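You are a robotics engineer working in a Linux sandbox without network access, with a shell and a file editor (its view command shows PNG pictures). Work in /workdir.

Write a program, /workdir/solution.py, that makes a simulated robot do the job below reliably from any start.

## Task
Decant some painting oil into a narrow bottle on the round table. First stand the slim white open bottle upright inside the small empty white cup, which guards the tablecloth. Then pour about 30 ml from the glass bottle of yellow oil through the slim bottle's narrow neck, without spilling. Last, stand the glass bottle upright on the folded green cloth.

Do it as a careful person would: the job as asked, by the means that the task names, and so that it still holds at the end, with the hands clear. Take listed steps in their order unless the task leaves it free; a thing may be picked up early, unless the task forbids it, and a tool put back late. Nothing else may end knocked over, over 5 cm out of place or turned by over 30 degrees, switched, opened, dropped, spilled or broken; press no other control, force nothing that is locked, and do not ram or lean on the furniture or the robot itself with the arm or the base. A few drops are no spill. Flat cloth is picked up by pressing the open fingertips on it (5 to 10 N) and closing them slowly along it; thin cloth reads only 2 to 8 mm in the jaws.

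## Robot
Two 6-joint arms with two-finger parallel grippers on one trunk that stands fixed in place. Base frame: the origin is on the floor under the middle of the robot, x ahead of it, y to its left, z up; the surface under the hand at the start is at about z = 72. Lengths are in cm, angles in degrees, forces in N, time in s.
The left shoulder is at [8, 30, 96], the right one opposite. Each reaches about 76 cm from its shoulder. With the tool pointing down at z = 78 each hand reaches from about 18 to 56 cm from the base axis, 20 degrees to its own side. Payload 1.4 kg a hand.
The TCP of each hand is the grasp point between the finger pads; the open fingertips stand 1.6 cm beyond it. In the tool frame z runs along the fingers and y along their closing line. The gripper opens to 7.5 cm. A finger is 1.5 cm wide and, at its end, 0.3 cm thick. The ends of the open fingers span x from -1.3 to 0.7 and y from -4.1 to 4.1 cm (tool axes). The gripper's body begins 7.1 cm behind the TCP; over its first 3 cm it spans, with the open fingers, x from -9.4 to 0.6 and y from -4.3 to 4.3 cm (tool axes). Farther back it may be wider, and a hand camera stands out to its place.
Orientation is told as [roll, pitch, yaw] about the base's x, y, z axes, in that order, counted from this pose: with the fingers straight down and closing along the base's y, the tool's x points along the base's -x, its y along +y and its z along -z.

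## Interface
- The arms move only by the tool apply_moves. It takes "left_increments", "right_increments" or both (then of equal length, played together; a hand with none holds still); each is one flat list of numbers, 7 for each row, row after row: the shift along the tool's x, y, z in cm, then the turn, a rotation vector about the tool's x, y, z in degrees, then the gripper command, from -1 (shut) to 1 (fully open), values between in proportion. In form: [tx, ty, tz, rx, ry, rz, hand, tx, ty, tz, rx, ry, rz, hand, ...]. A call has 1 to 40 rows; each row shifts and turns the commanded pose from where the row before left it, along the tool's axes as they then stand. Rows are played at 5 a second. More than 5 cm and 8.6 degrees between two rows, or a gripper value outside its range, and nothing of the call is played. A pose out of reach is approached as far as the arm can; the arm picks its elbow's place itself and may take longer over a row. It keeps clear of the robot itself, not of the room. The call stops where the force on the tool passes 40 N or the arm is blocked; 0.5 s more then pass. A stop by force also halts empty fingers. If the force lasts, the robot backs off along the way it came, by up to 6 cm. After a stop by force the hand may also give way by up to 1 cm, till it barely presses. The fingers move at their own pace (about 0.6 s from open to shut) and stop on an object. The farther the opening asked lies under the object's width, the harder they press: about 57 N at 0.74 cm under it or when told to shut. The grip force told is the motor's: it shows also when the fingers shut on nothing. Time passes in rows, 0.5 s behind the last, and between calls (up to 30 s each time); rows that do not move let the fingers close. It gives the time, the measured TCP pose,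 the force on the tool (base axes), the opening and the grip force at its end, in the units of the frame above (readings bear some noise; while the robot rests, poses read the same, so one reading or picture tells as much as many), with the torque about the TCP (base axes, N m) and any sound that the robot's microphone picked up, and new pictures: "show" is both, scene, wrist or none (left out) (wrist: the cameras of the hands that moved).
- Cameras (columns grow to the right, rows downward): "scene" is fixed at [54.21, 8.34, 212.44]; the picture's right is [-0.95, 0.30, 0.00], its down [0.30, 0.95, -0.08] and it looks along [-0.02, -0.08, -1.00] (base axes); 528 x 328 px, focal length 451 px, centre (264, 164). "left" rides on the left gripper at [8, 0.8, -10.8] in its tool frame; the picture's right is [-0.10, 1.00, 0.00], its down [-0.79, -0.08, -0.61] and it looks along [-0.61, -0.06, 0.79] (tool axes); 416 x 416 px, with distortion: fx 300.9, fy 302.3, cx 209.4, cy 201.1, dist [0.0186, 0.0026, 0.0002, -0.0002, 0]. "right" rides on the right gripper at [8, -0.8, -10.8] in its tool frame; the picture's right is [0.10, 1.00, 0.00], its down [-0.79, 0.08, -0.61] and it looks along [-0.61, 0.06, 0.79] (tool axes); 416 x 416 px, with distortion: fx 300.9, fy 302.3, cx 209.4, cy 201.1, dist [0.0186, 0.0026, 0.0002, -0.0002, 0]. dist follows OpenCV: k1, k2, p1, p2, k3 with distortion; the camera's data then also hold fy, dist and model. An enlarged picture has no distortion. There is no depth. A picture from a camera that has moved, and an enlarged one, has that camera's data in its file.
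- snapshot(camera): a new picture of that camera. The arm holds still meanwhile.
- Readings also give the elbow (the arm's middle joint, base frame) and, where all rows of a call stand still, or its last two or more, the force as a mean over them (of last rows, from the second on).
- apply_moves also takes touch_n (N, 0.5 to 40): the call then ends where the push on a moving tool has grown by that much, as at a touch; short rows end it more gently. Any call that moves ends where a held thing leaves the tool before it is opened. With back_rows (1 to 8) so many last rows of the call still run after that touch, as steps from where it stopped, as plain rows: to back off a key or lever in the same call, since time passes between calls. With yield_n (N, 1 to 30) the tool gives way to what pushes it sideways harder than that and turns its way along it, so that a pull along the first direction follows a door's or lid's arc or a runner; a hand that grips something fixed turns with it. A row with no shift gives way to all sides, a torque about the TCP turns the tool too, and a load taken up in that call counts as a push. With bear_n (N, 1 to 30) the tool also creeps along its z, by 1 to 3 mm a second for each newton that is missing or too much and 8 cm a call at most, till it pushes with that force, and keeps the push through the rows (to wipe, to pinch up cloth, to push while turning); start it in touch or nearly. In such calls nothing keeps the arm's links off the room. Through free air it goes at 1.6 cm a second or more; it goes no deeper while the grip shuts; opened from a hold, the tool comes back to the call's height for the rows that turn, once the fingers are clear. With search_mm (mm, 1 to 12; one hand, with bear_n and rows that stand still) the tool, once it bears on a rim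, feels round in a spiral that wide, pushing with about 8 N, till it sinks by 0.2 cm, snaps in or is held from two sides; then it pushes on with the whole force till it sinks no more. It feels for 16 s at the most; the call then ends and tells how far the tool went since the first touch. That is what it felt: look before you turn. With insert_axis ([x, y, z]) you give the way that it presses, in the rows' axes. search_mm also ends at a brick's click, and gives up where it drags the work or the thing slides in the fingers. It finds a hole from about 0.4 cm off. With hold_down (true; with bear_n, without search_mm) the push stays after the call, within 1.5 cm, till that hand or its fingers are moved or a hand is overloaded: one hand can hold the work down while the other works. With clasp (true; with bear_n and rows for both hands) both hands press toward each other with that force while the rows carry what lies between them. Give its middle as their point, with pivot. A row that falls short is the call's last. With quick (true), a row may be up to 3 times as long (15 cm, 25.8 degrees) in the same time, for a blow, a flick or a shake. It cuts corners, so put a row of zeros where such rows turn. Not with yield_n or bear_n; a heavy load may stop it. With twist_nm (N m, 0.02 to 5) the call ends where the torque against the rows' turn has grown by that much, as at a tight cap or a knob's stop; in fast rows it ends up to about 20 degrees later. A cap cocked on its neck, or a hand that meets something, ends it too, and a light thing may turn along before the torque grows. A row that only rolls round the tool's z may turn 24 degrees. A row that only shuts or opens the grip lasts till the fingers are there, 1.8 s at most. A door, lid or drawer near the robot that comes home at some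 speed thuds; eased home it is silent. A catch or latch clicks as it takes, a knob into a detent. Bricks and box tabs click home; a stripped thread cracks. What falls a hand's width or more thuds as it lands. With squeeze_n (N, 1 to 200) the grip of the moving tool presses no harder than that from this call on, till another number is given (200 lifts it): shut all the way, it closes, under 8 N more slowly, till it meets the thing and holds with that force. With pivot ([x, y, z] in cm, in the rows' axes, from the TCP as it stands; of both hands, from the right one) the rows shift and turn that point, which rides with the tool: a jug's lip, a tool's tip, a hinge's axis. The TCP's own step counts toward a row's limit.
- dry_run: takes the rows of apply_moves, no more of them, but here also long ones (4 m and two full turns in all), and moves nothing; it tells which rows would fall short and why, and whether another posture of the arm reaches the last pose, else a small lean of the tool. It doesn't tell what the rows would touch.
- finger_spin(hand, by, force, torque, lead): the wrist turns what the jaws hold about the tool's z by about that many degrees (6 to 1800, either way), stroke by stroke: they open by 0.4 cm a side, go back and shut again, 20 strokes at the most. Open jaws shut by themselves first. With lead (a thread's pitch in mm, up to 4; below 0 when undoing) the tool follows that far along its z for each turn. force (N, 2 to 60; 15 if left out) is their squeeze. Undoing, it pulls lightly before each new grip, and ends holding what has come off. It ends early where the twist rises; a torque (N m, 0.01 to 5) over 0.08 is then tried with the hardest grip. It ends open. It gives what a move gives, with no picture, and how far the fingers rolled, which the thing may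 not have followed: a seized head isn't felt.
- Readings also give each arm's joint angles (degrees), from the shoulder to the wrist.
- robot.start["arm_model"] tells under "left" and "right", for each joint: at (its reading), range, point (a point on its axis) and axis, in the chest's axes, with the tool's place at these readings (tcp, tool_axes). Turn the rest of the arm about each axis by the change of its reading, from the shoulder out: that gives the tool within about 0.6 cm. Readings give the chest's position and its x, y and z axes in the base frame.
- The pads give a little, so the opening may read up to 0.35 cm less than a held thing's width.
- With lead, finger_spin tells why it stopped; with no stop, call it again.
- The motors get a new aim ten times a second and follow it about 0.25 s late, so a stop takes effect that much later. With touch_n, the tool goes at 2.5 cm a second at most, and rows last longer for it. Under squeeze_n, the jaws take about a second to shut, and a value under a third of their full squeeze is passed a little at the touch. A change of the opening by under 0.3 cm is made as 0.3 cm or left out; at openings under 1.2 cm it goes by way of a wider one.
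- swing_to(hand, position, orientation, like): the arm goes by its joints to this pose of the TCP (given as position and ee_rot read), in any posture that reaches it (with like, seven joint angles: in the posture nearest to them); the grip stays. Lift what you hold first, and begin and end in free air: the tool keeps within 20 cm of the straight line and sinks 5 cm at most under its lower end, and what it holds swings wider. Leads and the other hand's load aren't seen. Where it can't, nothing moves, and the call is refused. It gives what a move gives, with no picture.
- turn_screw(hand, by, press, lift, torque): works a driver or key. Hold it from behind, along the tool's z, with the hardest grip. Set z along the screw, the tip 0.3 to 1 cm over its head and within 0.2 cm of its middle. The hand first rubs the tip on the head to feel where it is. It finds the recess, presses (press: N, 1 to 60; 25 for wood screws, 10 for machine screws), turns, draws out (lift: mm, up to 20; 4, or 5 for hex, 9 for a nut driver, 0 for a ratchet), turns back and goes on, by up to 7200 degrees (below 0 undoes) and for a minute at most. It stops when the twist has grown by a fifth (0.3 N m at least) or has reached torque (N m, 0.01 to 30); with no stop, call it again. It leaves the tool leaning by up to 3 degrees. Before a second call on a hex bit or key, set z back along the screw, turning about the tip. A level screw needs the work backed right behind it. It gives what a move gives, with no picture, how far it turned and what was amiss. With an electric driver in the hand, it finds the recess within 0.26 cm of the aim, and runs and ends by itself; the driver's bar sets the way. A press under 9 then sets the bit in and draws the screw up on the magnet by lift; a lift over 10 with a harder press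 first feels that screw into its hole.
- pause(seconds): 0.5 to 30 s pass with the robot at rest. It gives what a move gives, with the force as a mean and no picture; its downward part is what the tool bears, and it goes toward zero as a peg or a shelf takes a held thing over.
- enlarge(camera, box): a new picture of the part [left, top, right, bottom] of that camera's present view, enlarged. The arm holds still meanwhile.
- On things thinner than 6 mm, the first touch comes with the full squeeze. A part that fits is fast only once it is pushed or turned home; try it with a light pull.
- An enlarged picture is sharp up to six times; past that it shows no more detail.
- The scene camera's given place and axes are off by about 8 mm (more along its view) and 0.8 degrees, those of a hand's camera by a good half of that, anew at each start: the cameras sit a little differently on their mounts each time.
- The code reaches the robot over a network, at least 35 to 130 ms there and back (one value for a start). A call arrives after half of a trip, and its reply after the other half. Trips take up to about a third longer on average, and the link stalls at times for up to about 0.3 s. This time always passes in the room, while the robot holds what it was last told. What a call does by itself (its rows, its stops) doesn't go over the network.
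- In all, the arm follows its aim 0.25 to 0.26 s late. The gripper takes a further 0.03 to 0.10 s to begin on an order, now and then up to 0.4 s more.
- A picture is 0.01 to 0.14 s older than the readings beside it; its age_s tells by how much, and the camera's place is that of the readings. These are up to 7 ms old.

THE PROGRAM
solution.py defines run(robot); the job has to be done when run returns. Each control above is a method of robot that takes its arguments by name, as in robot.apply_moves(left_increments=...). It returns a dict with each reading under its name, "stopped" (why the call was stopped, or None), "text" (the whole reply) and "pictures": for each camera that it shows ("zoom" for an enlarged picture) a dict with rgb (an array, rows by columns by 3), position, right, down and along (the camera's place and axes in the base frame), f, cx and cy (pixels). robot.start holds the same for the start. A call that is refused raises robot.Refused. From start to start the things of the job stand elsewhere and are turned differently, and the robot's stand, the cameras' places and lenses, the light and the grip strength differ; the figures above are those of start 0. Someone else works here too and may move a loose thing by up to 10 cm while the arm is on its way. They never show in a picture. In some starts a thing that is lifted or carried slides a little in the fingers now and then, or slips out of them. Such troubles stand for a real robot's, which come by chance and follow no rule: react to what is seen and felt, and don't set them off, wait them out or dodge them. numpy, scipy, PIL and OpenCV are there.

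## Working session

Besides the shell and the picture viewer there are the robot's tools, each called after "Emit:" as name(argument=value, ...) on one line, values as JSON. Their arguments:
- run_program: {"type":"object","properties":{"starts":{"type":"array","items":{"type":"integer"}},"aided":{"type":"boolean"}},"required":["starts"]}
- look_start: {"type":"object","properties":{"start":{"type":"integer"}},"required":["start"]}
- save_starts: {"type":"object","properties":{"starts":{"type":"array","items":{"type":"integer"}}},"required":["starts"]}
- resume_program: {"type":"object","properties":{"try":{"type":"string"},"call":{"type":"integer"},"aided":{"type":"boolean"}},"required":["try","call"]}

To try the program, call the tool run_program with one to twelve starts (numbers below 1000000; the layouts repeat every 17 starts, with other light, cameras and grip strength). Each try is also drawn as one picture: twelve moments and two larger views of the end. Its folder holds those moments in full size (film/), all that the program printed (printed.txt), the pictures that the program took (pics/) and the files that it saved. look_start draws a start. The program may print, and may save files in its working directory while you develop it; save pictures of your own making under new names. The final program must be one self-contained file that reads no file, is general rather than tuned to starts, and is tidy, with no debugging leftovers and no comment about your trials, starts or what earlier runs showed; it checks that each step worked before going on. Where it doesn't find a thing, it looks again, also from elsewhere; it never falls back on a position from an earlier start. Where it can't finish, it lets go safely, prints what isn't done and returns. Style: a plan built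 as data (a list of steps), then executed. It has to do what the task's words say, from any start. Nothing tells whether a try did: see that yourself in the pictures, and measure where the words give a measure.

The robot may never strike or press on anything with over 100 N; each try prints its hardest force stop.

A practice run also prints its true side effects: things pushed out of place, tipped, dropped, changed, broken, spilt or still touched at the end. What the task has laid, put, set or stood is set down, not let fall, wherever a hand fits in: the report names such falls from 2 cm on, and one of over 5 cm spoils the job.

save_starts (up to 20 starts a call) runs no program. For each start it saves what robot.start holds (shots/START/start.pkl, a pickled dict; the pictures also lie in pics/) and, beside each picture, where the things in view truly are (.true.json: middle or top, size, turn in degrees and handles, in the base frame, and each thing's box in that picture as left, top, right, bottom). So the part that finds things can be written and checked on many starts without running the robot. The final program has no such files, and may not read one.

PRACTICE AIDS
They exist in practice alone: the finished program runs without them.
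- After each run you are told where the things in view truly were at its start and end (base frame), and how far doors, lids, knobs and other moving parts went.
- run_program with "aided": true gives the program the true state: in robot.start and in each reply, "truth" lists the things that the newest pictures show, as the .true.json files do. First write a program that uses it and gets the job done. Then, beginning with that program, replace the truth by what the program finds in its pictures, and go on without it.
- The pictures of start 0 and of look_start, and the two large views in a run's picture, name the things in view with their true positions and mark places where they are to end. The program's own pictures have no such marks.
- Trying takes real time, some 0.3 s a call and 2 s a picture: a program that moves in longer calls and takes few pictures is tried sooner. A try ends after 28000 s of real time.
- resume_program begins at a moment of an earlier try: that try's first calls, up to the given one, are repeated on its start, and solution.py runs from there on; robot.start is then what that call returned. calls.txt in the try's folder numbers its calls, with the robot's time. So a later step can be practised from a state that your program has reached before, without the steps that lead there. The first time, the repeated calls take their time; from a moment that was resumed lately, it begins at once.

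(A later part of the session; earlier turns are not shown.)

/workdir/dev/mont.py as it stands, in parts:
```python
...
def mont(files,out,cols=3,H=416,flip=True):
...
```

```bash
cd /workdir/dev; cat kin.py; cat rb.py; cat e4.py; cat mont.py
```

```text
import numpy as np
from scipy.spatial.transform import Rotation as Rot
R0=np.diag([-1.,1,-1])
def rot(ee): return Rot.from_euler('xyz',ee,degrees=True).as_matrix()@R0
def ee(R): return Rot.from_matrix(R@R0.T).as_euler('xyz',degrees=True)
def rv(v): return Rot.from_rotvec(v,degrees=True).as_matrix()
def tool(yaw,theta): return rv([0,0,yaw])@rv([0,-theta,0])@R0
def fk(m,q,chest):
    R=np.eye(3);t=np.zeros(3)
    for a,p,q0,qi in zip(m['axis'],m['point'],m['at'],q):
        Rj=rv(np.array(a)*(qi-q0));p=np.array(p)
        t=t+R@(p-Rj@p);R=R@Rj
    return R@np.array(m['tcp'])+t+chest,R@np.array(m['tool_axes']).T
UP=np.array([0,0,1.])
def unit(v): return np.asarray(v,float)/np.linalg.norm(v)
def heading(a): return np.array([np.cos(np.radians(a)),np.sin(np.radians(a)),0])
def logr(R): return Rot.from_matrix(R).as_rotvec(degrees=True)
class Kin:
    def __init__(s,start,h):
        m=start['arm_model'][h];P=np.array(m['point'])+start['chest position'];A=np.array(m['axis']);q=m['at']
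        s.base=np.array([P[0][0],P[0][1],P[1][2]]);s.off=np.linalg.norm((P[1]-P[0])[:2])
        s.sign=np.sign(A[0][2])
        W=P[6]+A[6]*((P[5]-P[6])@A[6])
        s.L=[np.linalg.norm(P[3]-P[1]),np.linalg.norm(P[4]-P[3]),np.linalg.norm(W-P[4])]
        d=P[4]-P[3];s.bend=np.degrees(np.arctan2(np.hypot(d[0],d[1]),d[2]))-q[1]-q[3]
        s.w=np.array(m['tool_axes'])@(W-np.array(m['tcp'])-start['chest position'])
    def ik(s,p,R):
        W=p+R@s.w-s.base;psi=np.arctan2(W[1],W[0]);r=np.array([np.cos(psi),np.sin(psi),0]);n=np.cross(UP,r)
        z=R[:,2];d=unit(z-(z@n)*n);f4=np.degrees(np.arctan2(d@r,d[2]))%360
        x=np.cross(n,d);roll=np.arctan2(R[:,0]@np.cross(z,x),R[:,0]@x)
        v=W-s.off*r-s.L[2]*d;D=np.linalg.norm(v);a,b=s.L[:2]
        e=np.arccos(np.clip((D*D-a*a-b*b)/(2*a*b),-1,1))
        q2=np.degrees(np.arctan2(v@r,v[2])-np.arctan2(b*np.sin(e),a+b*np.cos(e)));q3=np.degrees(e)-s.bend
        return np.array([np.degrees(psi),q2,q3,f4-q2-q3,np.degrees(np.arcsin(z@n)),np.degrees(roll)]),a+b-D
    def fk(s,q):
        r=heading(q[0]);n=np.cross(UP,r)
        D=lambda a: np.sin(np.radians(a))*r+np.cos(np.radians(a))*UP
        d=D(q[1]+q[2]+q[3])
        W=s.base+s.off*r+s.L[0]*D(q[1])+s.L[1]*D(q[1]+q[2]+s.bend)+s.L[2]*d
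        z=np.cos(np.radians(q[4]))*d+np.sin(np.radians(q[4]))*n;x=np.cross(n,d)
        R=np.stack([x,np.cross(z,x),z],1)@rv([0,0,q[5]])
        return W-R@s.w,R
    def canon(s,q): return np.array([s.sign*q[0],q[1],q[3],q[4],s.sign*(90-q[5]),s.sign*q[6]])
def proj(c,p):
    d=np.array(p)-c['position'];z=d@c['along']
    return np.stack([c['cx']+c['f']*(d@c['right'])/z,c['cy']+c.get('fy',c['f'])*(d@c['down'])/z],-1)
LO=np.array([-140,-88,2,-88,-88,-118.]);HI=np.array([140,118,175,88,88,118.])
def margin(k,p,R):
    q,m=k.ik(p,R);return min((q-LO).min(),(HI-q).min(),m*3),q,m
def pourR(phi,sig,t,beta,side):
    """bottle's top toward heading phi; hand on side (+1: left of that heading), raised by sig"""
    a=np.cos(np.radians(t))*UP+np.sin(np.radians(t))*heading(phi)
    l=heading(phi+90*side);o=np.cross(a,heading(phi+90));o=o*np.sign(o[2])
    w=np.cos(np.radians(sig))*l+np.sin(np.radians(sig))*o
    b=np.radians(beta);z=-np.sin(b)*a-np.cos(b)*w;x=np.cos(b)*a-np.sin(b)*w
    return np.stack([x,np.cross(z,x),z],1),a,-o
import pickle,numpy as np
from kin import *
np.set_printoptions(suppress=True,linewidth=200,precision=2)
class Rb:
    def __init__(s,robot):
        s.r=robot;s.last=robot.start;s.log=[]
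        s.cmd={h:s.read(h) for h in('left','right')}
        s.g={'left':1,'right':1};s.k={h:Kin(robot.start,h) for h in s.g};s.truth={};s.note(robot.start);s.quiet=False
    def note(s,r,tag=''):
        for t in r.get('truth') or []:
            if 'centre' in t: s.truth[t['name']]=t
        r=dict(r);r['tag']=tag;r['cmd']=dict(s.cmd);s.log.append(r)
    def T(s,n): return [t for k,t in s.truth.items() if k.startswith(n)][0]
    def P(s,n): return np.array(s.T(n)['centre'])
    def read(s,h): return np.array(s.last[h+'_position']),rot(s.last[h+'_ee_rot'])
    def path(s,h,poses,show='none',rest=0,tag='',**kw):
        p0,Ra=s.cmd[h];rows=[]
        for p,R in poses:
            rows.append(list(Ra.T@(p-p0))+list(logr(Ra.T@R))+[s.g[h]]);p0,Ra=p,R
        rows+=[[0,0,0,0,0,0,s.g[h]]]*rest
        for i in range(0,len(rows),40):
            r=s.r.apply_moves(**{h+'_increments':[float(x) for row in rows[i:i+40] for x in row]},show=show if i+40>=len(rows) else 'none',**kw)
        s.cmd[h]=(p0,Ra);s.last=r;s.note(r,tag)
        qc,m=s.k[h].ik(p0,Ra);qa=s.k[h].canon(r[h+'_joint angles'])
        if not s.quiet: print(len(s.log)-1,tag,h[0],'t',r['clock'],'err',(np.array(r[h+'_position'])-p0),'F',r[h+'_ft_force'],'q',qa.round(0),'dq',(qa-qc).round(1),'op',r[h+'_opening'],r['stopped'] or '')
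        return r
    def go(s,h,p,R,step=3,ang=7,**kw):
        p0,Ra=s.cmd[h];p=np.array(p,float);w=logr(Ra.T@R)
        n=max(1,int(np.ceil(max(np.linalg.norm(p-p0)/step,np.linalg.norm(w)/ang))))
        return s.path(h,[(p0+(p-p0)*i/n,Ra@rv(w*i/n)) for i in range(1,n+1)],**kw)
    def zoom(s,cam,p,half,tag=''):
        c=s.cam(cam);u=proj(c,p);asp=528/328 if cam=='scene' else 1
        W,H=(528,328) if cam=='scene' else (416,416)
        u=np.clip(u,[half*asp,half],[W-half*asp,H-half])
        r=s.r.enlarge(camera=cam,box=[int(u[0]-half*asp),int(u[1]-half),int(u[0]+half*asp),int(u[1]+half)]);s.note(r,tag);return r
    def cam(s,cam):
        c=dict(s.r.start['pictures'][cam])
        if cam=='scene': return c
        p0,Ra=np.array(s.r.start[cam+'_position']),rot(s.r.start[cam+'_ee_rot']);p,R=s.read(cam)
        c['position']=p+R@Ra.T@(c['position']-p0)
        for k in('right','down','along'): c[k]=R@Ra.T@c[k]
        return c
    def snap(s,cam,tag=''):
        r=s.r.snapshot(camera=cam);s.note(r,tag);return r
    def save(s): pickle.dump(s.log,open('log.pkl','wb'))

STIFF=np.array([80,80,80,10,10,10.]);FRIC=np.array([.25,.85,.55,.55,.25,.25])
class Rc(Rb):
    def __init__(s,robot):
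        super().__init__(robot)
        s.q={h:s.qread(h) for h in s.g};s.mass={h:0 for h in s.g};s.com={h:np.zeros(3) for h in s.g};s.bias={h:np.zeros(6) for h in s.g}
    def qread(s,h): return s.k[h].ik(*s.read(h))[0]
    def sag(s,h,q):
        def z(q):
            p,R=s.k[h].fk(q);return (p+R@s.com[h])[2]/100
        J=np.array([(z(q+d)-z(q-d))/np.radians(1) for d in np.eye(6)*0.5])
        return np.degrees(-9.81*J/STIFF)
    def follow(s,h,qs,**kw):
        prev=s.qread(h);poses=[];sg=np.zeros(6)
        for q in qs:
            d=q-prev;sg=np.where(abs(d)>0.03,np.sign(d),sg);prev=np.where(abs(d)>0.03,q,prev)
            c=q-s.mass[h]*s.sag(h,q)+FRIC*sg-s.bias[h];poses.append(s.k[h].fk(np.clip(c,LO+.3,HI-.3)))
        if s.mass[h]>0.1: poses+=[poses[-1],s.k[h].fk(np.clip(c-FRIC*sg,LO+.3,HI-.3))]
        full=[];p0,Ra=s.cmd[h]
        for p,R in poses:
            w=logr(Ra.T@R);n=int(max(np.linalg.norm(p-p0)/4.8,np.linalg.norm(w)/8.3))+1
            full+=[(p0+(p-p0)*i/n,Ra@rv(w*i/n)) for i in range(1,n+1)];p0,Ra=p,R
        qu=s.quiet;s.quiet=True;r=s.path(h,full,**kw);s.quiet=qu;s.q[h]=qs[-1]
        s.log[-1].update(hand=h,qdes=qs[-1],sg=sg,qcmd=c,sag=s.sag(h,q),mass=s.mass[h])
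        e=s.qread(h)-qs[-1]
        note=[l for l in r['text'].split('\n') if 'reach' in l or 'stopped' in l]
        if not s.quiet: print(len(s.log)-1,kw.get('tag',''),h[0],'t',r['clock'],'err',(s.read(h)[0]-s.k[h].fk(qs[-1])[0]),'q',qs[-1].round(0),'dq',e.round(1),'op',r[h+'_opening'],*note)
        return r
    def line(s,h,p,R,step=2.,ang=5,**kw):
        p0,Ra=s.k[h].fk(s.q[h]);p=np.array(p,float);w=logr(Ra.T@R)
        n=max(1,int(np.ceil(max(np.linalg.norm(p-p0)/step,np.linalg.norm(w)/ang))))
        return s.follow(h,[s.k[h].ik(p0+(p-p0)*i/n,Ra@rv(w*i/n))[0] for i in range(1,n+1)],**kw)
    def joint(s,h,p,R,step=4.,**kw):
        q0=s.q[h];q=s.k[h].ik(np.array(p,float),R)[0];n=int(np.abs(q-q0).max()/step)+2
        return s.follow(h,[q0+(q-q0)*(1-np.cos(np.pi*i/n))/2 for i in range(1,n+1)],**kw)
def az(b,h,p):
    d=p-b.k[h].base;return np.degrees(np.arctan2(d[1],d[0]))
def tr(b,n):
    t=b.T(n);print('   TRUE',n,t['centre'],t['yaw'],t['tilt'],t['foot_top_z'])
def aim(b,h,eye,target):
    d=unit(target-eye);yaw=np.degrees(np.arctan2(d[1],d[0]));R=tool(yaw,np.degrees(np.arcsin(d[2]))+90-37.7)
    return eye-R@np.array([8,0,-10.8]),R
from rb import *
def run(robot):
    b=Rc(robot)
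    try: main(b)
    finally: b.save()
def slim_step(b):
    oil,slim,cup,cloth=[b.P(n) for n in('linseed','empty var','mixing','folded')]
    h='left';yaw=az(b,h,slim);d=heading(yaw);g=np.array([*slim[:2],83.5]);R=tool(yaw,60)
    b.line(h,[42,28,98],tool(-5,30))
    b.line(h,g-8*d+8*UP,R)
    b.line(h,g-8*d,R,show='wrist')
    b.line(h,g,R,step=1.5)
    b.g[h]=-1;b.path(h,[],rest=3,squeeze_n=20,tag='grip');b.mass[h]=0.02
    b.line(h,g+9.5*UP,R,step=1.5,tag='lift')
    yaw=az(b,h,cup);d=heading(yaw);R=tool(yaw,60);g=np.array([*cup[:2],93.])
    b.line(h,g,R,step=1.5,show='both',tag='over');tr(b,'empty')
    g[:2]+=(cup-b.P('empty'))[:2]
    b.line(h,g-8*UP,R,step=1.5,tag='in')
    b.line(h,g-9.3*UP,R,step=0.3,show='wrist',tag='down');tr(b,'empty')
    b.g[h]=1;b.path(h,[],rest=4,tag='open');b.mass[h]=0
    b.line(h,g-9*d-6*UP,R,show='both');tr(b,'empty')
    b.line(h,g-16*d+4*UP,tool(yaw,45))
BETA=42;H=7.
def oil_pick(b):
    oil=b.P('linseed');h='right';g=np.array([*oil[:2],72+H])
    m,yaw=max((margin(b.k[h],g,tool(y+180,BETA-90))[0],y) for y in range(40,160));R=tool(yaw+180,BETA-90);d=heading(yaw)
    b.line(h,[39,-25,98],tool(10,0))
    b.joint(h,g-9*d+9*UP,R,show='both')
    b.line(h,g-7*d+2*UP,R,show='wrist')
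    b.line(h,g,R,step=1.2,show='wrist')
    b.g[h]=-1;b.path(h,[],rest=6,show='wrist',tag='grip');tr(b,'lins')
    p,Rr=b.read(h);b.ax=Rr.T@UP;b.cen=Rr.T@(b.P('lins')-p);print(b.ax,b.cen)
    b.mass[h]=0.32;b.com[h]=b.cen-1.5*b.ax
    b.line(h,g+7*UP,R,step=1.,show='both',tag='lift');tr(b,'lins')
    return g,R
def main(b):
    slim_step(b);mouth=np.array([*b.P('empty')[:2],87.4])
    b.joint('left',*aim(b,'left',mouth+30*heading(108)+3*UP,mouth),show='wrist')
    g,Rg=oil_pick(b);h='right'
    def pose(phi,sig,t,lip):
        R,a,dn=pourR(phi,sig,t,BETA,1);return lip-1.2*dn-7.15*a-R@b.cen,R
    lip=mouth+1.1*UP
    m,phi,sig=max((min(margin(b.k[h],*pose(phi,sig,t,lip))[0] for t in(60,75,88)),phi,sig) for phi in range(120,180,5) for sig in range(0,30,5));print(m,phi,sig)
    u=heading(phi);lip=lip-0.3*u
    def lipnow():
        p,Rr=b.read(h);a=Rr@b.ax;o=unit(a*(a@UP)-UP);return b.P('lins')+7.15*a+1.2*o
    b.line(h,*pose(phi,sig,45,lip+6*UP-6*heading(az(b,h,lip))),step=1.5,ang=4,show='both');tr(b,'lins')
    b.line(h,*pose(phi,sig,60,lip+2*UP),step=1.,ang=3,show='both');tr(b,'lins')
    corr=lip+2*UP-lipnow();print(corr)
    for t in (62,68,74,77,78,79,80,81,82,83,84,85,85,85,85,78,65):
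        b.line(h,*pose(phi,sig,t,lip+corr),step=0.5,ang=2,show='wrist',tag=str(t))
        b.zoom('left',mouth+UP,50,tag=str(t));e=lip-lipnow();print('   lip err',e,b.T('lins')['tilt']);corr+=0.5*e
        if t==83: b.zoom('scene',mouth,40)
    b.line(h,*pose(phi,sig,45,lip+6*UP-6*heading(az(b,h,lip))),step=1.5,ang=4)
    b.line(h,g+7*UP,Rg,step=1.5,ang=4,show='both');tr(b,'lins')
    b.snap('scene');b.joint('left',*aim(b,'left',g+25*heading(125)+12*UP,g+7*UP),show='wrist');b.zoom('left',g+7*UP,90)
import sys,numpy as np,cv2
from PIL import Image
def mont(files,out,cols=3,H=416,flip=True):
    ims=[]
    for f in files:
        im=np.array(Image.open(f).convert('RGB')) if isinstance(f,str) else f
        if flip and im.shape[0]==im.shape[1]: im=im[::-1,::-1]
        im=cv2.resize(np.ascontiguousarray(im),(int(im.shape[1]*H/im.shape[0]),H),interpolation=cv2.INTER_CUBIC if H>im.shape[0] else cv2.INTER_AREA)
        if isinstance(f,str): cv2.putText(im,f.split('/')[-1][:-4],(3,14),0,0.5,(255,255,0),1)
        ims.append(im)
    rows=[np.hstack(ims[i:i+cols]) for i in range(0,len(ims),cols)]
    W=max(r.shape[1] for r in rows)
    Image.fromarray(np.vstack([np.pad(r,((0,0),(0,W-r.shape[1]),(0,0))) for r in rows])).save(out)
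if __name__=='__main__':
    d=sys.argv[1];mont([f'{d}/pics/{n}.png' for n in sys.argv[4:]],'/workdir/dev/m.png',int(sys.argv[2]),int(sys.argv[3]))
```

```bash
cd /workdir/dev; python mont.py ../runs/010_start15 4 416 033_right 036_right 038_right 040_right 042_right 045_right 047_right 050_right 052_right 055_right 057_right 059_right; cp m.png m1.png; python mont.py ../runs/010_start15 4 416 035_zoom 037_zoom 039_zoom 041_zoom 044_zoom 046_zoom 048_zoom 051_zoom 054_zoom 056_zoom 058_zoom 070_zoom
```

```text
(no output)
```

View /workdir/dev/m1.png

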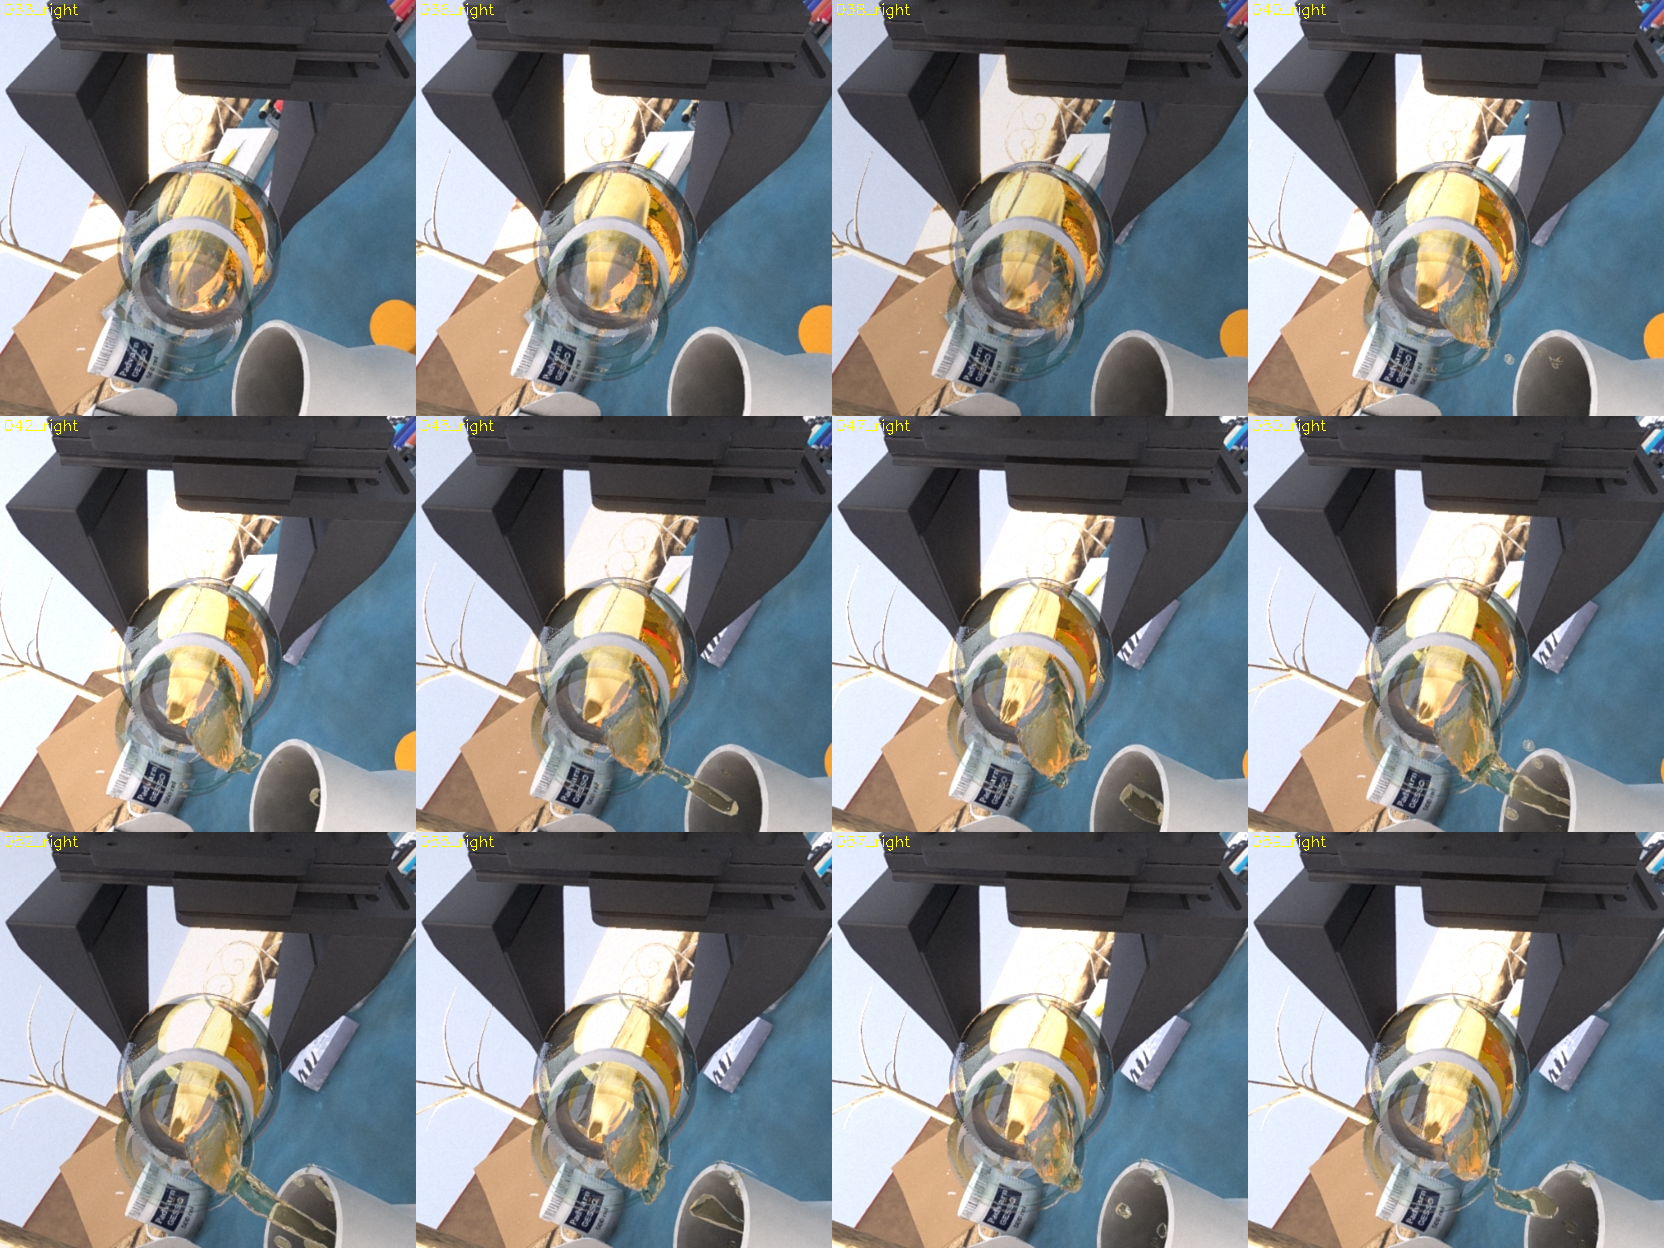

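View /workdir/dev/m.png

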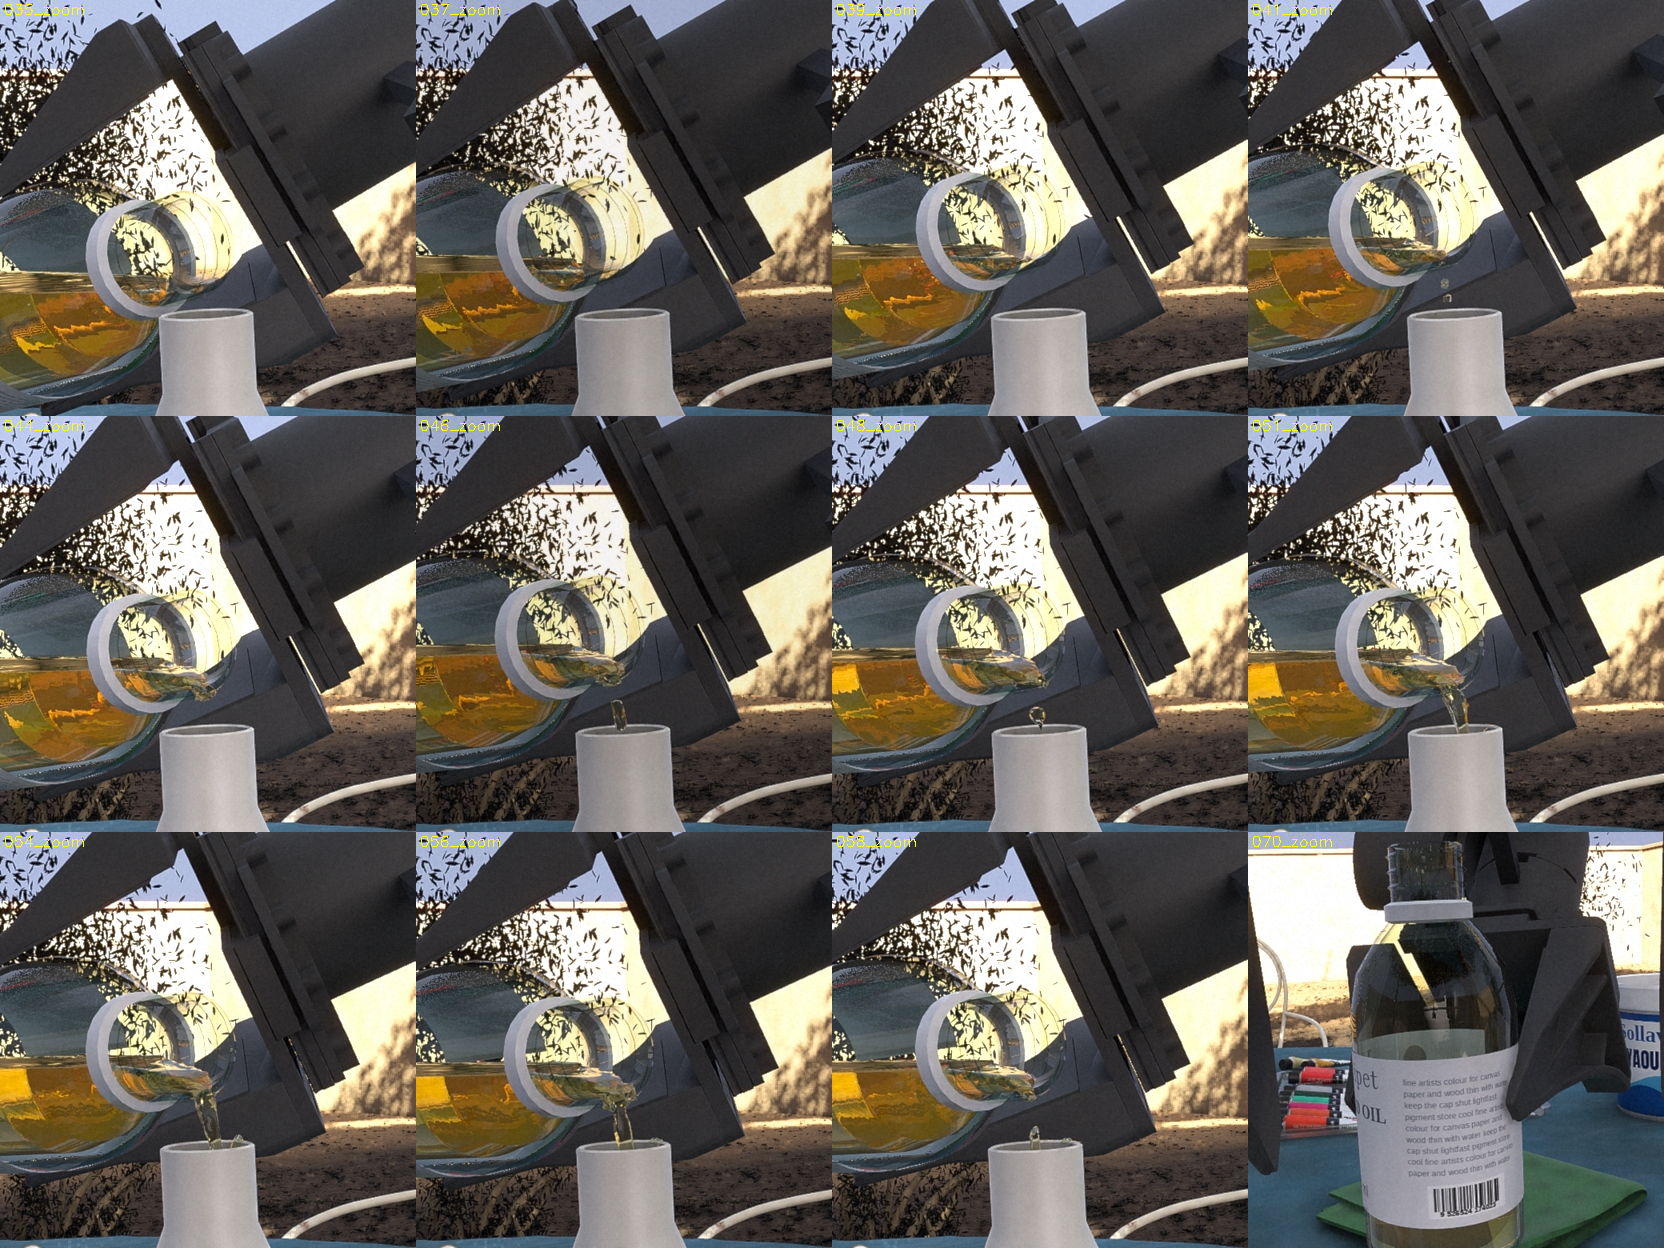

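```bash
cd /workdir/dev; python mont.py ../runs/010_start15 2 800 040_right 052_right 039_zoom 054_zoom; ls -la --time-style=full-iso ../runs/010_start15/pics | awk '{print $7,$9}' | grep png | sed -n '1,100p' | tr '\n' ' '; ls -la --time-style=full-iso ../runs/010_start15; tail -5 ../runs/010_start15/calls.txt
```

```text
00:00:00.000000000 000_left.png 00:00:00.000000000 000_right.png 00:00:00.000000000 000_scene.png 00:00:00.000000000 003_left.png 00:00:00.000000000 009_left.png 00:00:00.000000000 009_scene.png 00:00:00.000000000 011_left.png 00:00:00.000000000 014_left.png 00:00:00.000000000 014_scene.png 00:00:00.000000000 016_left.png 00:00:00.000000000 019_right.png 00:00:00.000000000 019_scene.png 00:00:00.000000000 020_right.png 00:00:00.000000000 021_right.png 00:00:00.000000000 022_right.png 00:00:00.000000000 024_right.png 00:00:00.000000000 024_scene.png 00:00:00.000000000 025_right.png 00:00:00.000000000 025_scene.png 00:00:00.000000000 026_right.png 00:00:00.000000000 026_scene.png 00:00:00.000000000 027_right.png 00:00:00.000000000 028_zoom.png 00:00:00.000000000 029_right.png 00:00:00.000000000 030_zoom.png 00:00:00.000000000 031_right.png 00:00:00.000000000 032_zoom.png 00:00:00.000000000 033_right.png 00:00:00.000000000 035_zoom.png 00:00:00.000000000 036_right.png 00:00:00.000000000 037_zoom.png 00:00:00.000000000 038_right.png 00:00:00.000000000 039_zoom.png 00:00:00.000000000 040_right.png 00:00:00.000000000 041_zoom.png 00:00:00.000000000 042_right.png 00:00:00.000000000 044_zoom.png 00:00:00.000000000 045_right.png 00:00:00.000000000 046_zoom.png 00:00:00.000000000 047_right.png 00:00:00.000000000 048_zoom.png 00:00:00.000000000 049_zoom.png 00:00:00.000000000 050_right.png 00:00:00.000000000 051_zoom.png 00:00:00.000000000 052_right.png 00:00:00.000000000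 054_zoom.png 00:00:00.000000000 055_right.png 00:00:00.000000000 056_zoom.png 00:00:00.000000000 057_right.png 00:00:00.000000000 058_zoom.png 00:00:00.000000000 059_right.png 00:00:00.000000000 060_zoom.png 00:00:00.000000000 061_right.png 00:00:00.000000000 063_zoom.png 00:00:00.000000000 064_right.png 00:00:00.000000000 065_zoom.png 00:00:00.000000000 067_right.png 00:00:00.000000000 067_scene.png 00:00:00.000000000 068_scene.png 00:00:00.000000000 069_left.png 00:00:00.000000000 070_zoom.png total 33116
drwxr-xr-x  4 agent agent     4096 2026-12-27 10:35:05.549185908 +0000 .
drwxr-xr-x 11 agent agent     4096 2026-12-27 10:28:31.569167054 +0000 ..
-rw-r--r--  1 agent agent     1250 1970-01-01 00:00:00.000000000 +0000 calls.txt
drwxr-xr-x  2 agent agent     4096 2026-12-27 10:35:05.513185906 +0000 film
-rw-r--r--  1 agent agent  1924628 1970-01-01 00:00:00.000000000 +0000 film.png
-rw-r--r--  1 agent agent 31952333 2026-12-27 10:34:33.169184358 +0000 log.pkl
drwxr-xr-x  2 agent agent     4096 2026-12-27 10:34:33.104311879 +0000 pics
-rw-r--r--  1 agent agent     5824 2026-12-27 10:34:31.569184282 +0000 printed.txt
-rw-r--r--  1 agent agent       64 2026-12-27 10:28:31.585824422 +0000 solution.py
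57 79.1 s apply_moves
58 82.8 s apply_moves
59 82.9 s snapshot
60 86.3 s apply_moves
61 86.4 s enlarge
```

View /workdir/dev/m.png

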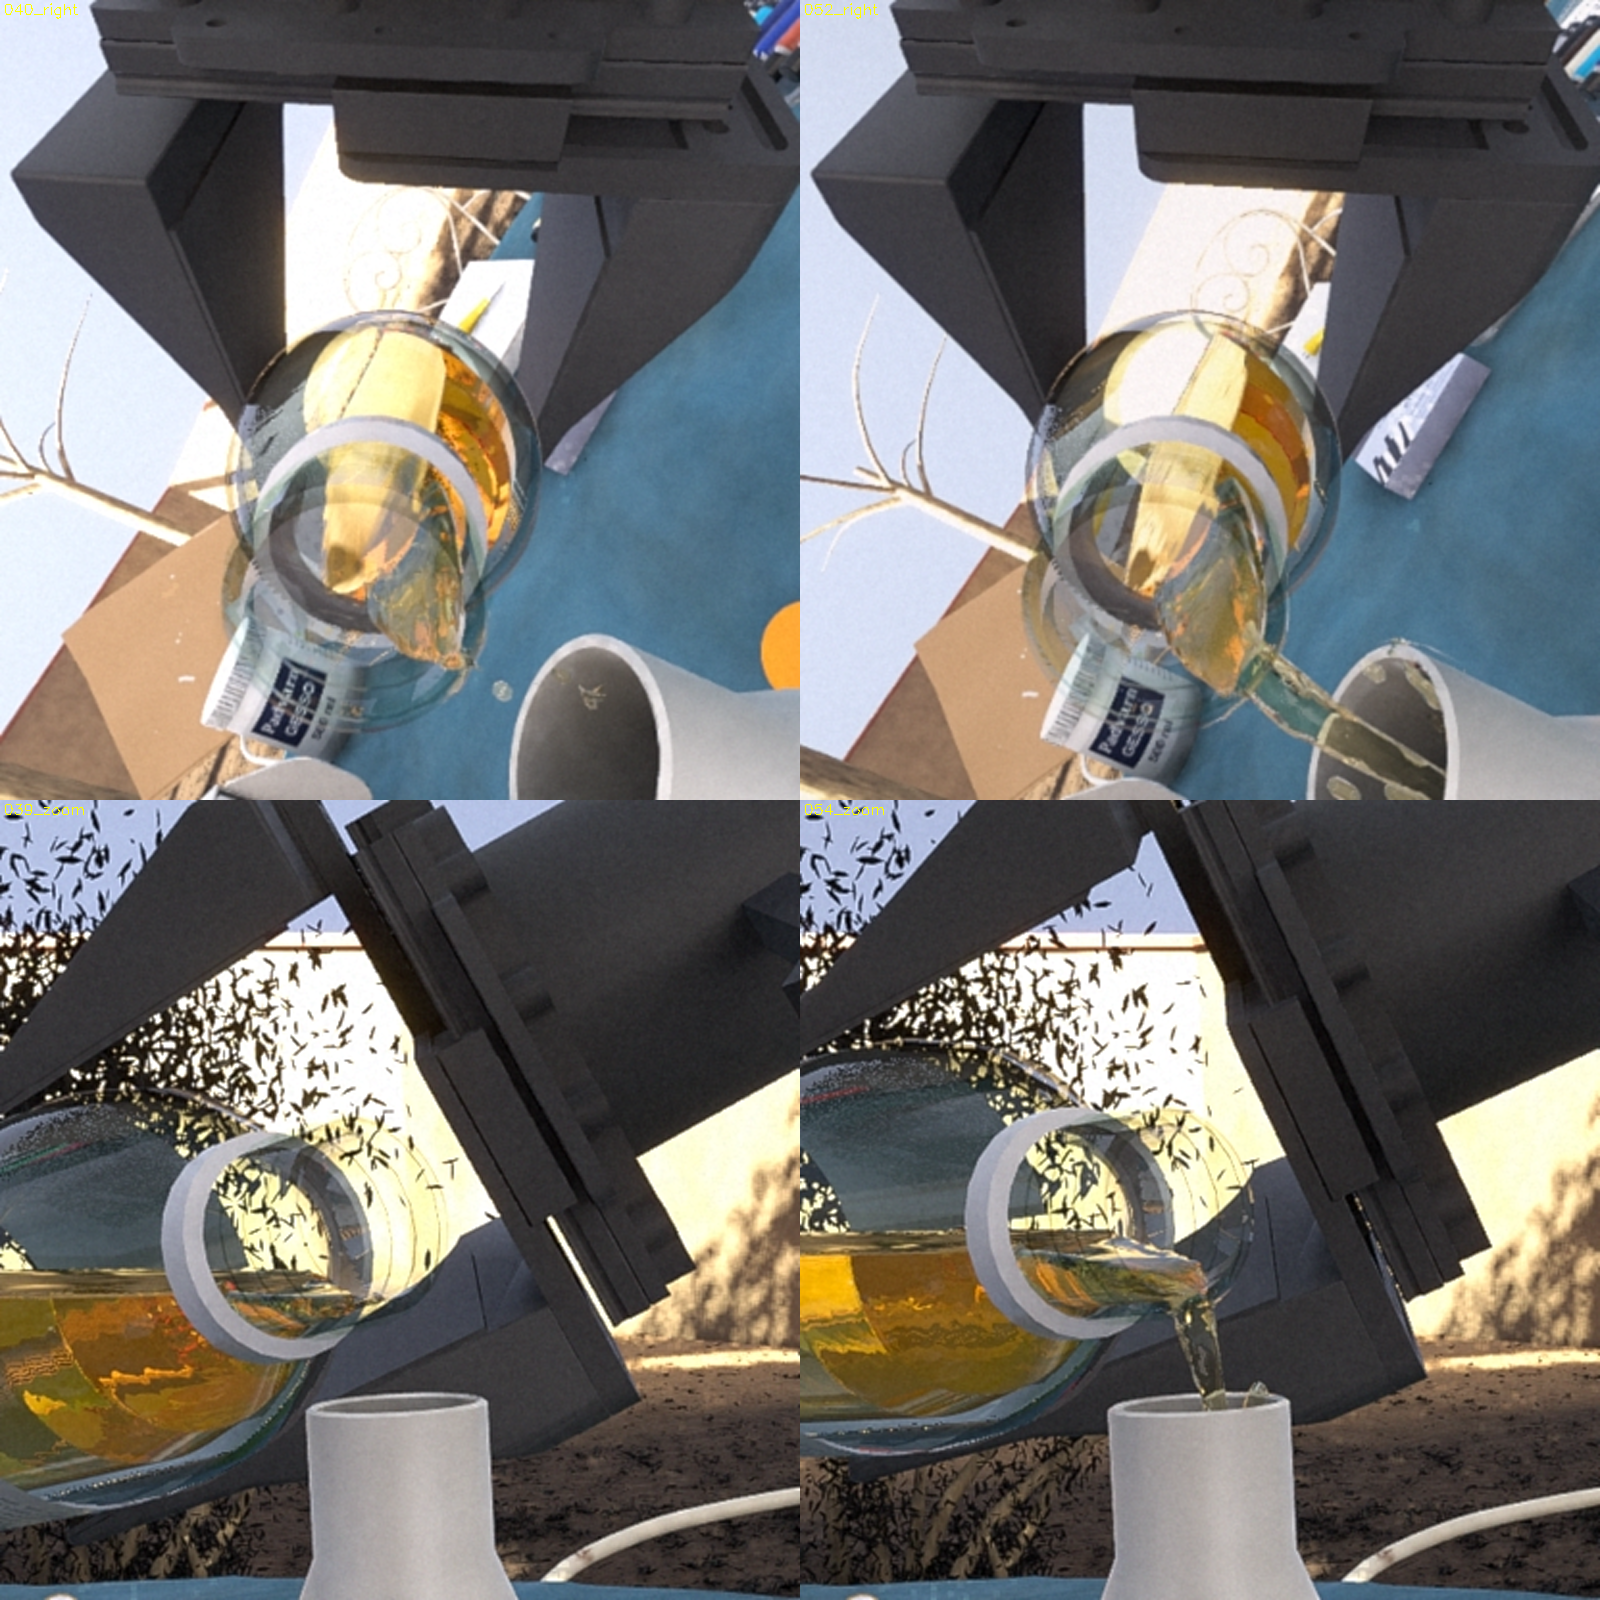

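```bash
cd /workdir/dev
for r in ../runs/00[2-9]*; do echo $r $(ls $r/pics | grep zoom.png | tr '\n' ' '); done; python mont.py ../runs/010_start15 4 416 003_left 009_left 011_left 014_left 016_left 019_right 020_right 021_right 022_right 024_right 025_right 026_right; python -c "
import json;d=json.load(open('/workdir/shots/0/pics/000_scene.true.json'))
for t in (d if isinstance(d,list) else d.get('things',d)): print(t)"
```

```text
../runs/002_start0 001_zoom.png 010_zoom.png 011_zoom.png 014_zoom.png 016_zoom.png
../runs/003_start15 025_zoom.png 028_zoom.png 031_zoom.png 034_zoom.png 037_zoom.png 041_zoom.png 044_zoom.png 047_zoom.png 049_zoom.png 051_zoom.png 054_zoom.png 057_zoom.png 061_zoom.png 064_zoom.png 067_zoom.png 070_zoom.png 074_zoom.png
../runs/004_start10 003_zoom.png 006_zoom.png 008_zoom.png 013_zoom.png
../runs/005_start15 028_zoom.png 030_zoom.png 032_zoom.png 034_zoom.png 037_zoom.png 038_zoom.png 040_zoom.png 042_zoom.png 044_zoom.png 046_zoom.png 049_zoom.png 051_zoom.png 053_zoom.png 055_zoom.png 057_zoom.png 060_zoom.png 062_zoom.png 064_zoom.png 066_zoom.png 071_zoom.png
../runs/006_start14
../runs/007_start14
../runs/008_start15
../runs/009_start15
{'name': 'empty varnish bottle', 'centre': [68.7, 18.0, 79.5], 'size': [3.0, 3.0, 15.0], 'yaw': -38.0, 'tilt': 0, 'foot_top_z': [72.0, 87.0], 'box': [222, 240, 236, 254]}
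{'name': 'mixing cup', 'top': [59.4, 11.3, 72.4], 'size': [4.1, 4.1], 'yaw': -166.0}
{'name': 'linseed oil bottle', 'centre': [46.6, 9.3, 79.1], 'size': [5.8, 5.7, 14.3], 'yaw': 124.0, 'tilt': 0, 'foot_top_z': [72.0, 86.3], 'box': [282, 185, 303, 205]}
{'name': 'folded cleaning cloth', 'centre': [54.2, -10.3, 73.0], 'size': [16.1, 16.8, 2.0], 'yaw': -43.0, 'tilt': 0, 'foot_top_z': [71.9, 74.1], 'box': [216, 111, 281, 177]}
{'name': 'water tub', 'centre': [50.3, -41.3, 78.2], 'size': [12.7, 12.4, 12.4], 'yaw': -153.0, 'tilt': 0, 'foot_top_z': [72.0, 84.4], 'box': [206, 11, 246, 62]}
{'name': 'mixing cup', 'centre': [59.4, 11.3, 75.5], 'size': [7.4, 7.2, 7.0], 'yaw': -166.0, 'tilt': 0, 'foot_top_z': [72.0, 79.0], 'box': [240, 202, 266, 228]}
{'name': 'paint tube', 'centre': [65.2, -30.9, 72.7], 'size': [2.3, 1.7, 9.4], 'yaw': 130.0, 'tilt': 85, 'foot_top_z': [71.4, 74.0], 'box': [187, 77, 207, 102]}
{'name': 'paint tube', 'centre': [66.8, -32.6, 72.7], 'size': [2.3, 1.7, 9.4], 'yaw': 130.0, 'tilt': 85, 'foot_top_z': [71.4, 74.0], 'box': [181, 73, 201, 99]}
{'name': 'white bottle cap', 'centre': [33.9, 1.4, 73.1], 'size': [3.4, 3.4, 2.2], 'yaw': -135.0, 'tilt': 0, 'foot_top_z': [72.0, 74.2], 'box': [317, 153, 329, 165]}
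{'name': 'tube cap', 'centre': [68.8, -27.8, 73.1], 'size': [1.4, 1.4, 1.2], 'yaw': 130.0, 'tilt': 85, 'foot_top_z': [72.4, 73.9]}
{'name': 'paint tube', 'centre': [68.4, -34.3, 72.7], 'size': [2.3, 1.7, 9.4], 'yaw': 130.0, 'tilt': 85, 'foot_top_z': [71.4, 74.0], 'box': [174, 70, 195, 95]}
{'name': 'narrow white paintbrush', 'centre': [72.8, 28.8, 79.2], 'size': [2.8, 0.9, 16.5], 'yaw': -157.0, 'tilt': 36, 'foot_top_z': [71.8, 86.6], 'box': [219, 270, 230, 298]}
{'name': 'tube cap', 'centre': [70.4, -29.6, 73.1], 'size': [1.4, 1.4, 1.2], 'yaw': 130.0, 'tilt': 85, 'foot_top_z': [72.4, 73.9]}
{'name': 'paint tube', 'centre': [69.7, -36.3, 72.7], 'size': [2.3, 1.7, 9.4], 'yaw': 130.0, 'tilt': 85, 'foot_top_z': [71.4, 74.0], 'box': [169, 65, 189, 90]}
{'name': 'tube cap', 'centre': [72.0, -31.3, 73.1], 'size': [1.4, 1.4, 1.2], 'yaw': 130.0, 'tilt': 85, 'foot_top_z': [72.4, 73.9]}
{'name': 'red brush pot', 'centre': [73.8, 30.3, 77.0], 'size': [11.1, 11.1, 10.0], 'yaw': -135.0, 'tilt': 0, 'foot_top_z': [72.0, 82.0], 'box': [204, 273, 244, 316]}
```

View /workdir/dev/m.png

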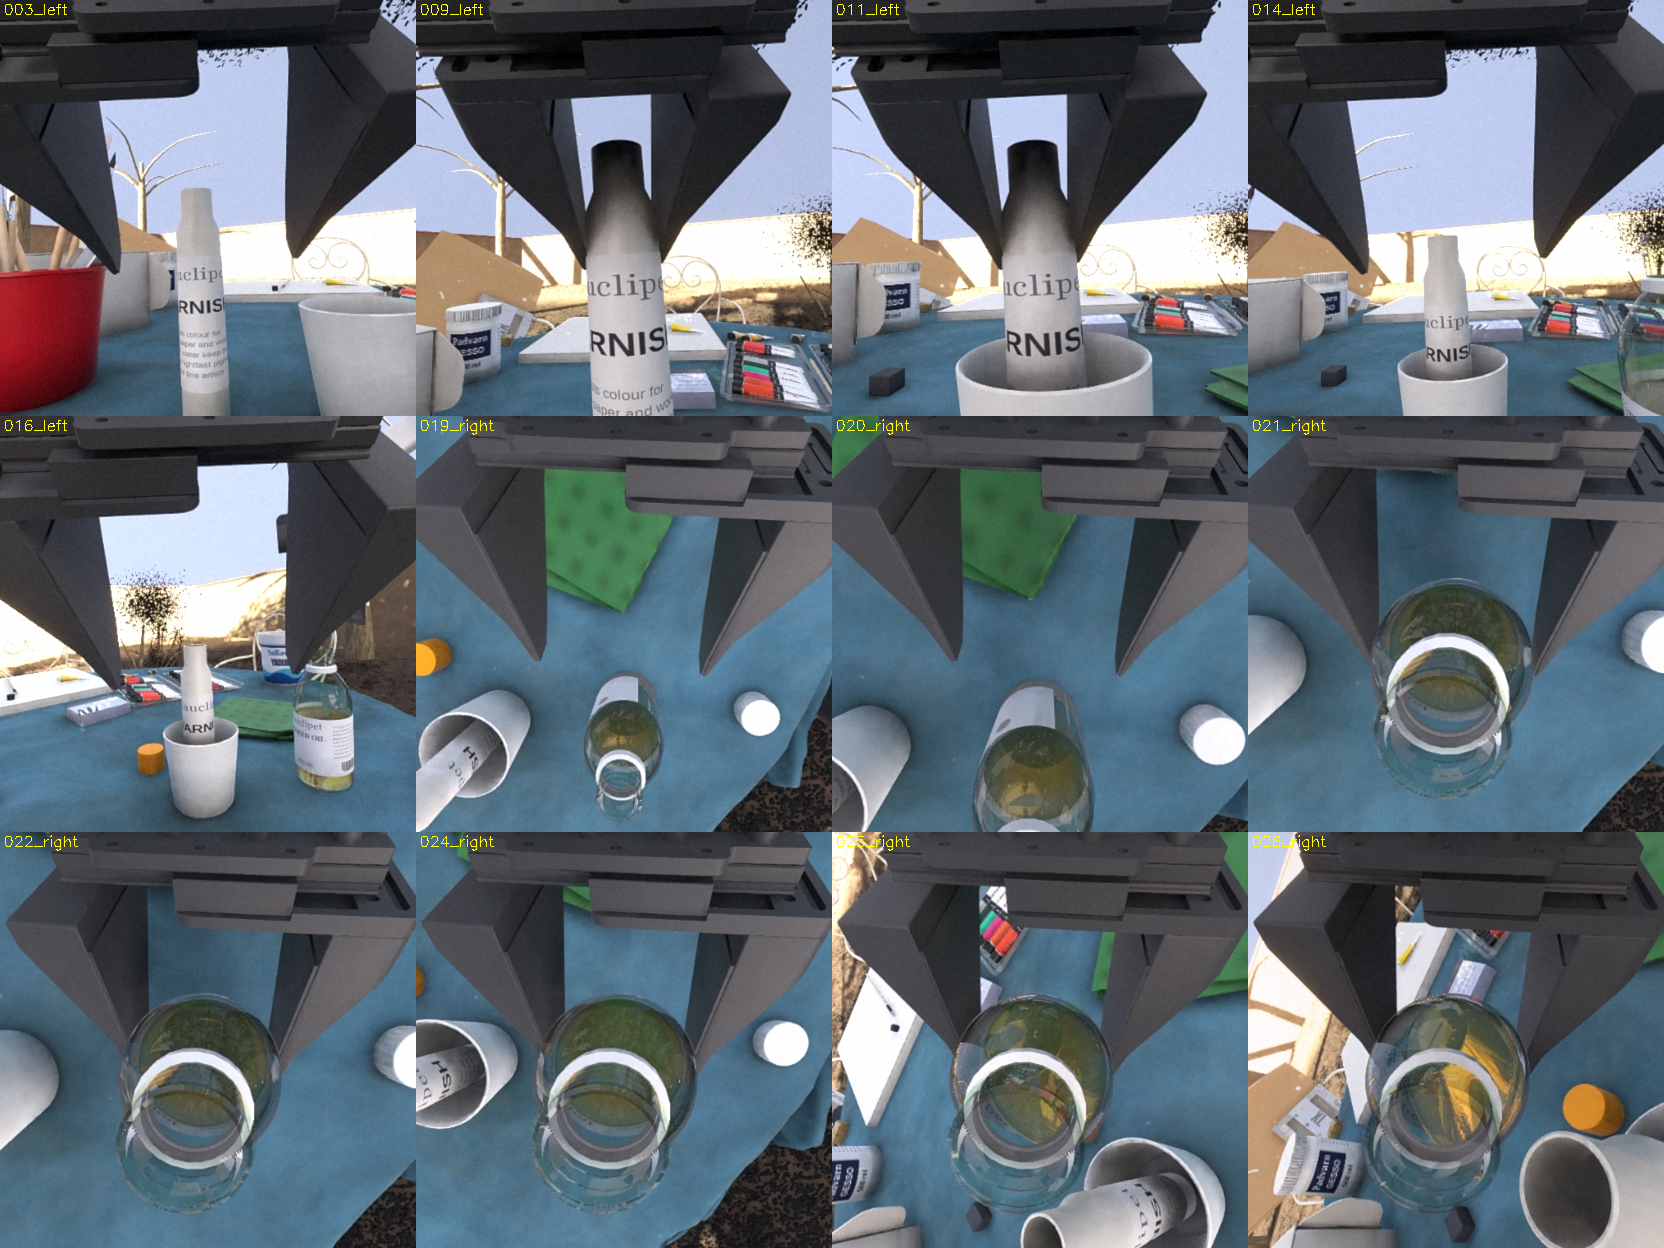

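```bash
cd /workdir/dev; python - <<'E'
from mont import mont
fs=['../runs/002_start0/pics/%s_zoom.png'%n for n in('010','011','014','016')]+['../runs/004_start10/pics/%s_zoom.png'%n for n in('003','006','008','013')]+['../runs/010_start15/pics/070_zoom.png']
mont(fs,'m.png',3,540)
E
```

```text
(no output)
```

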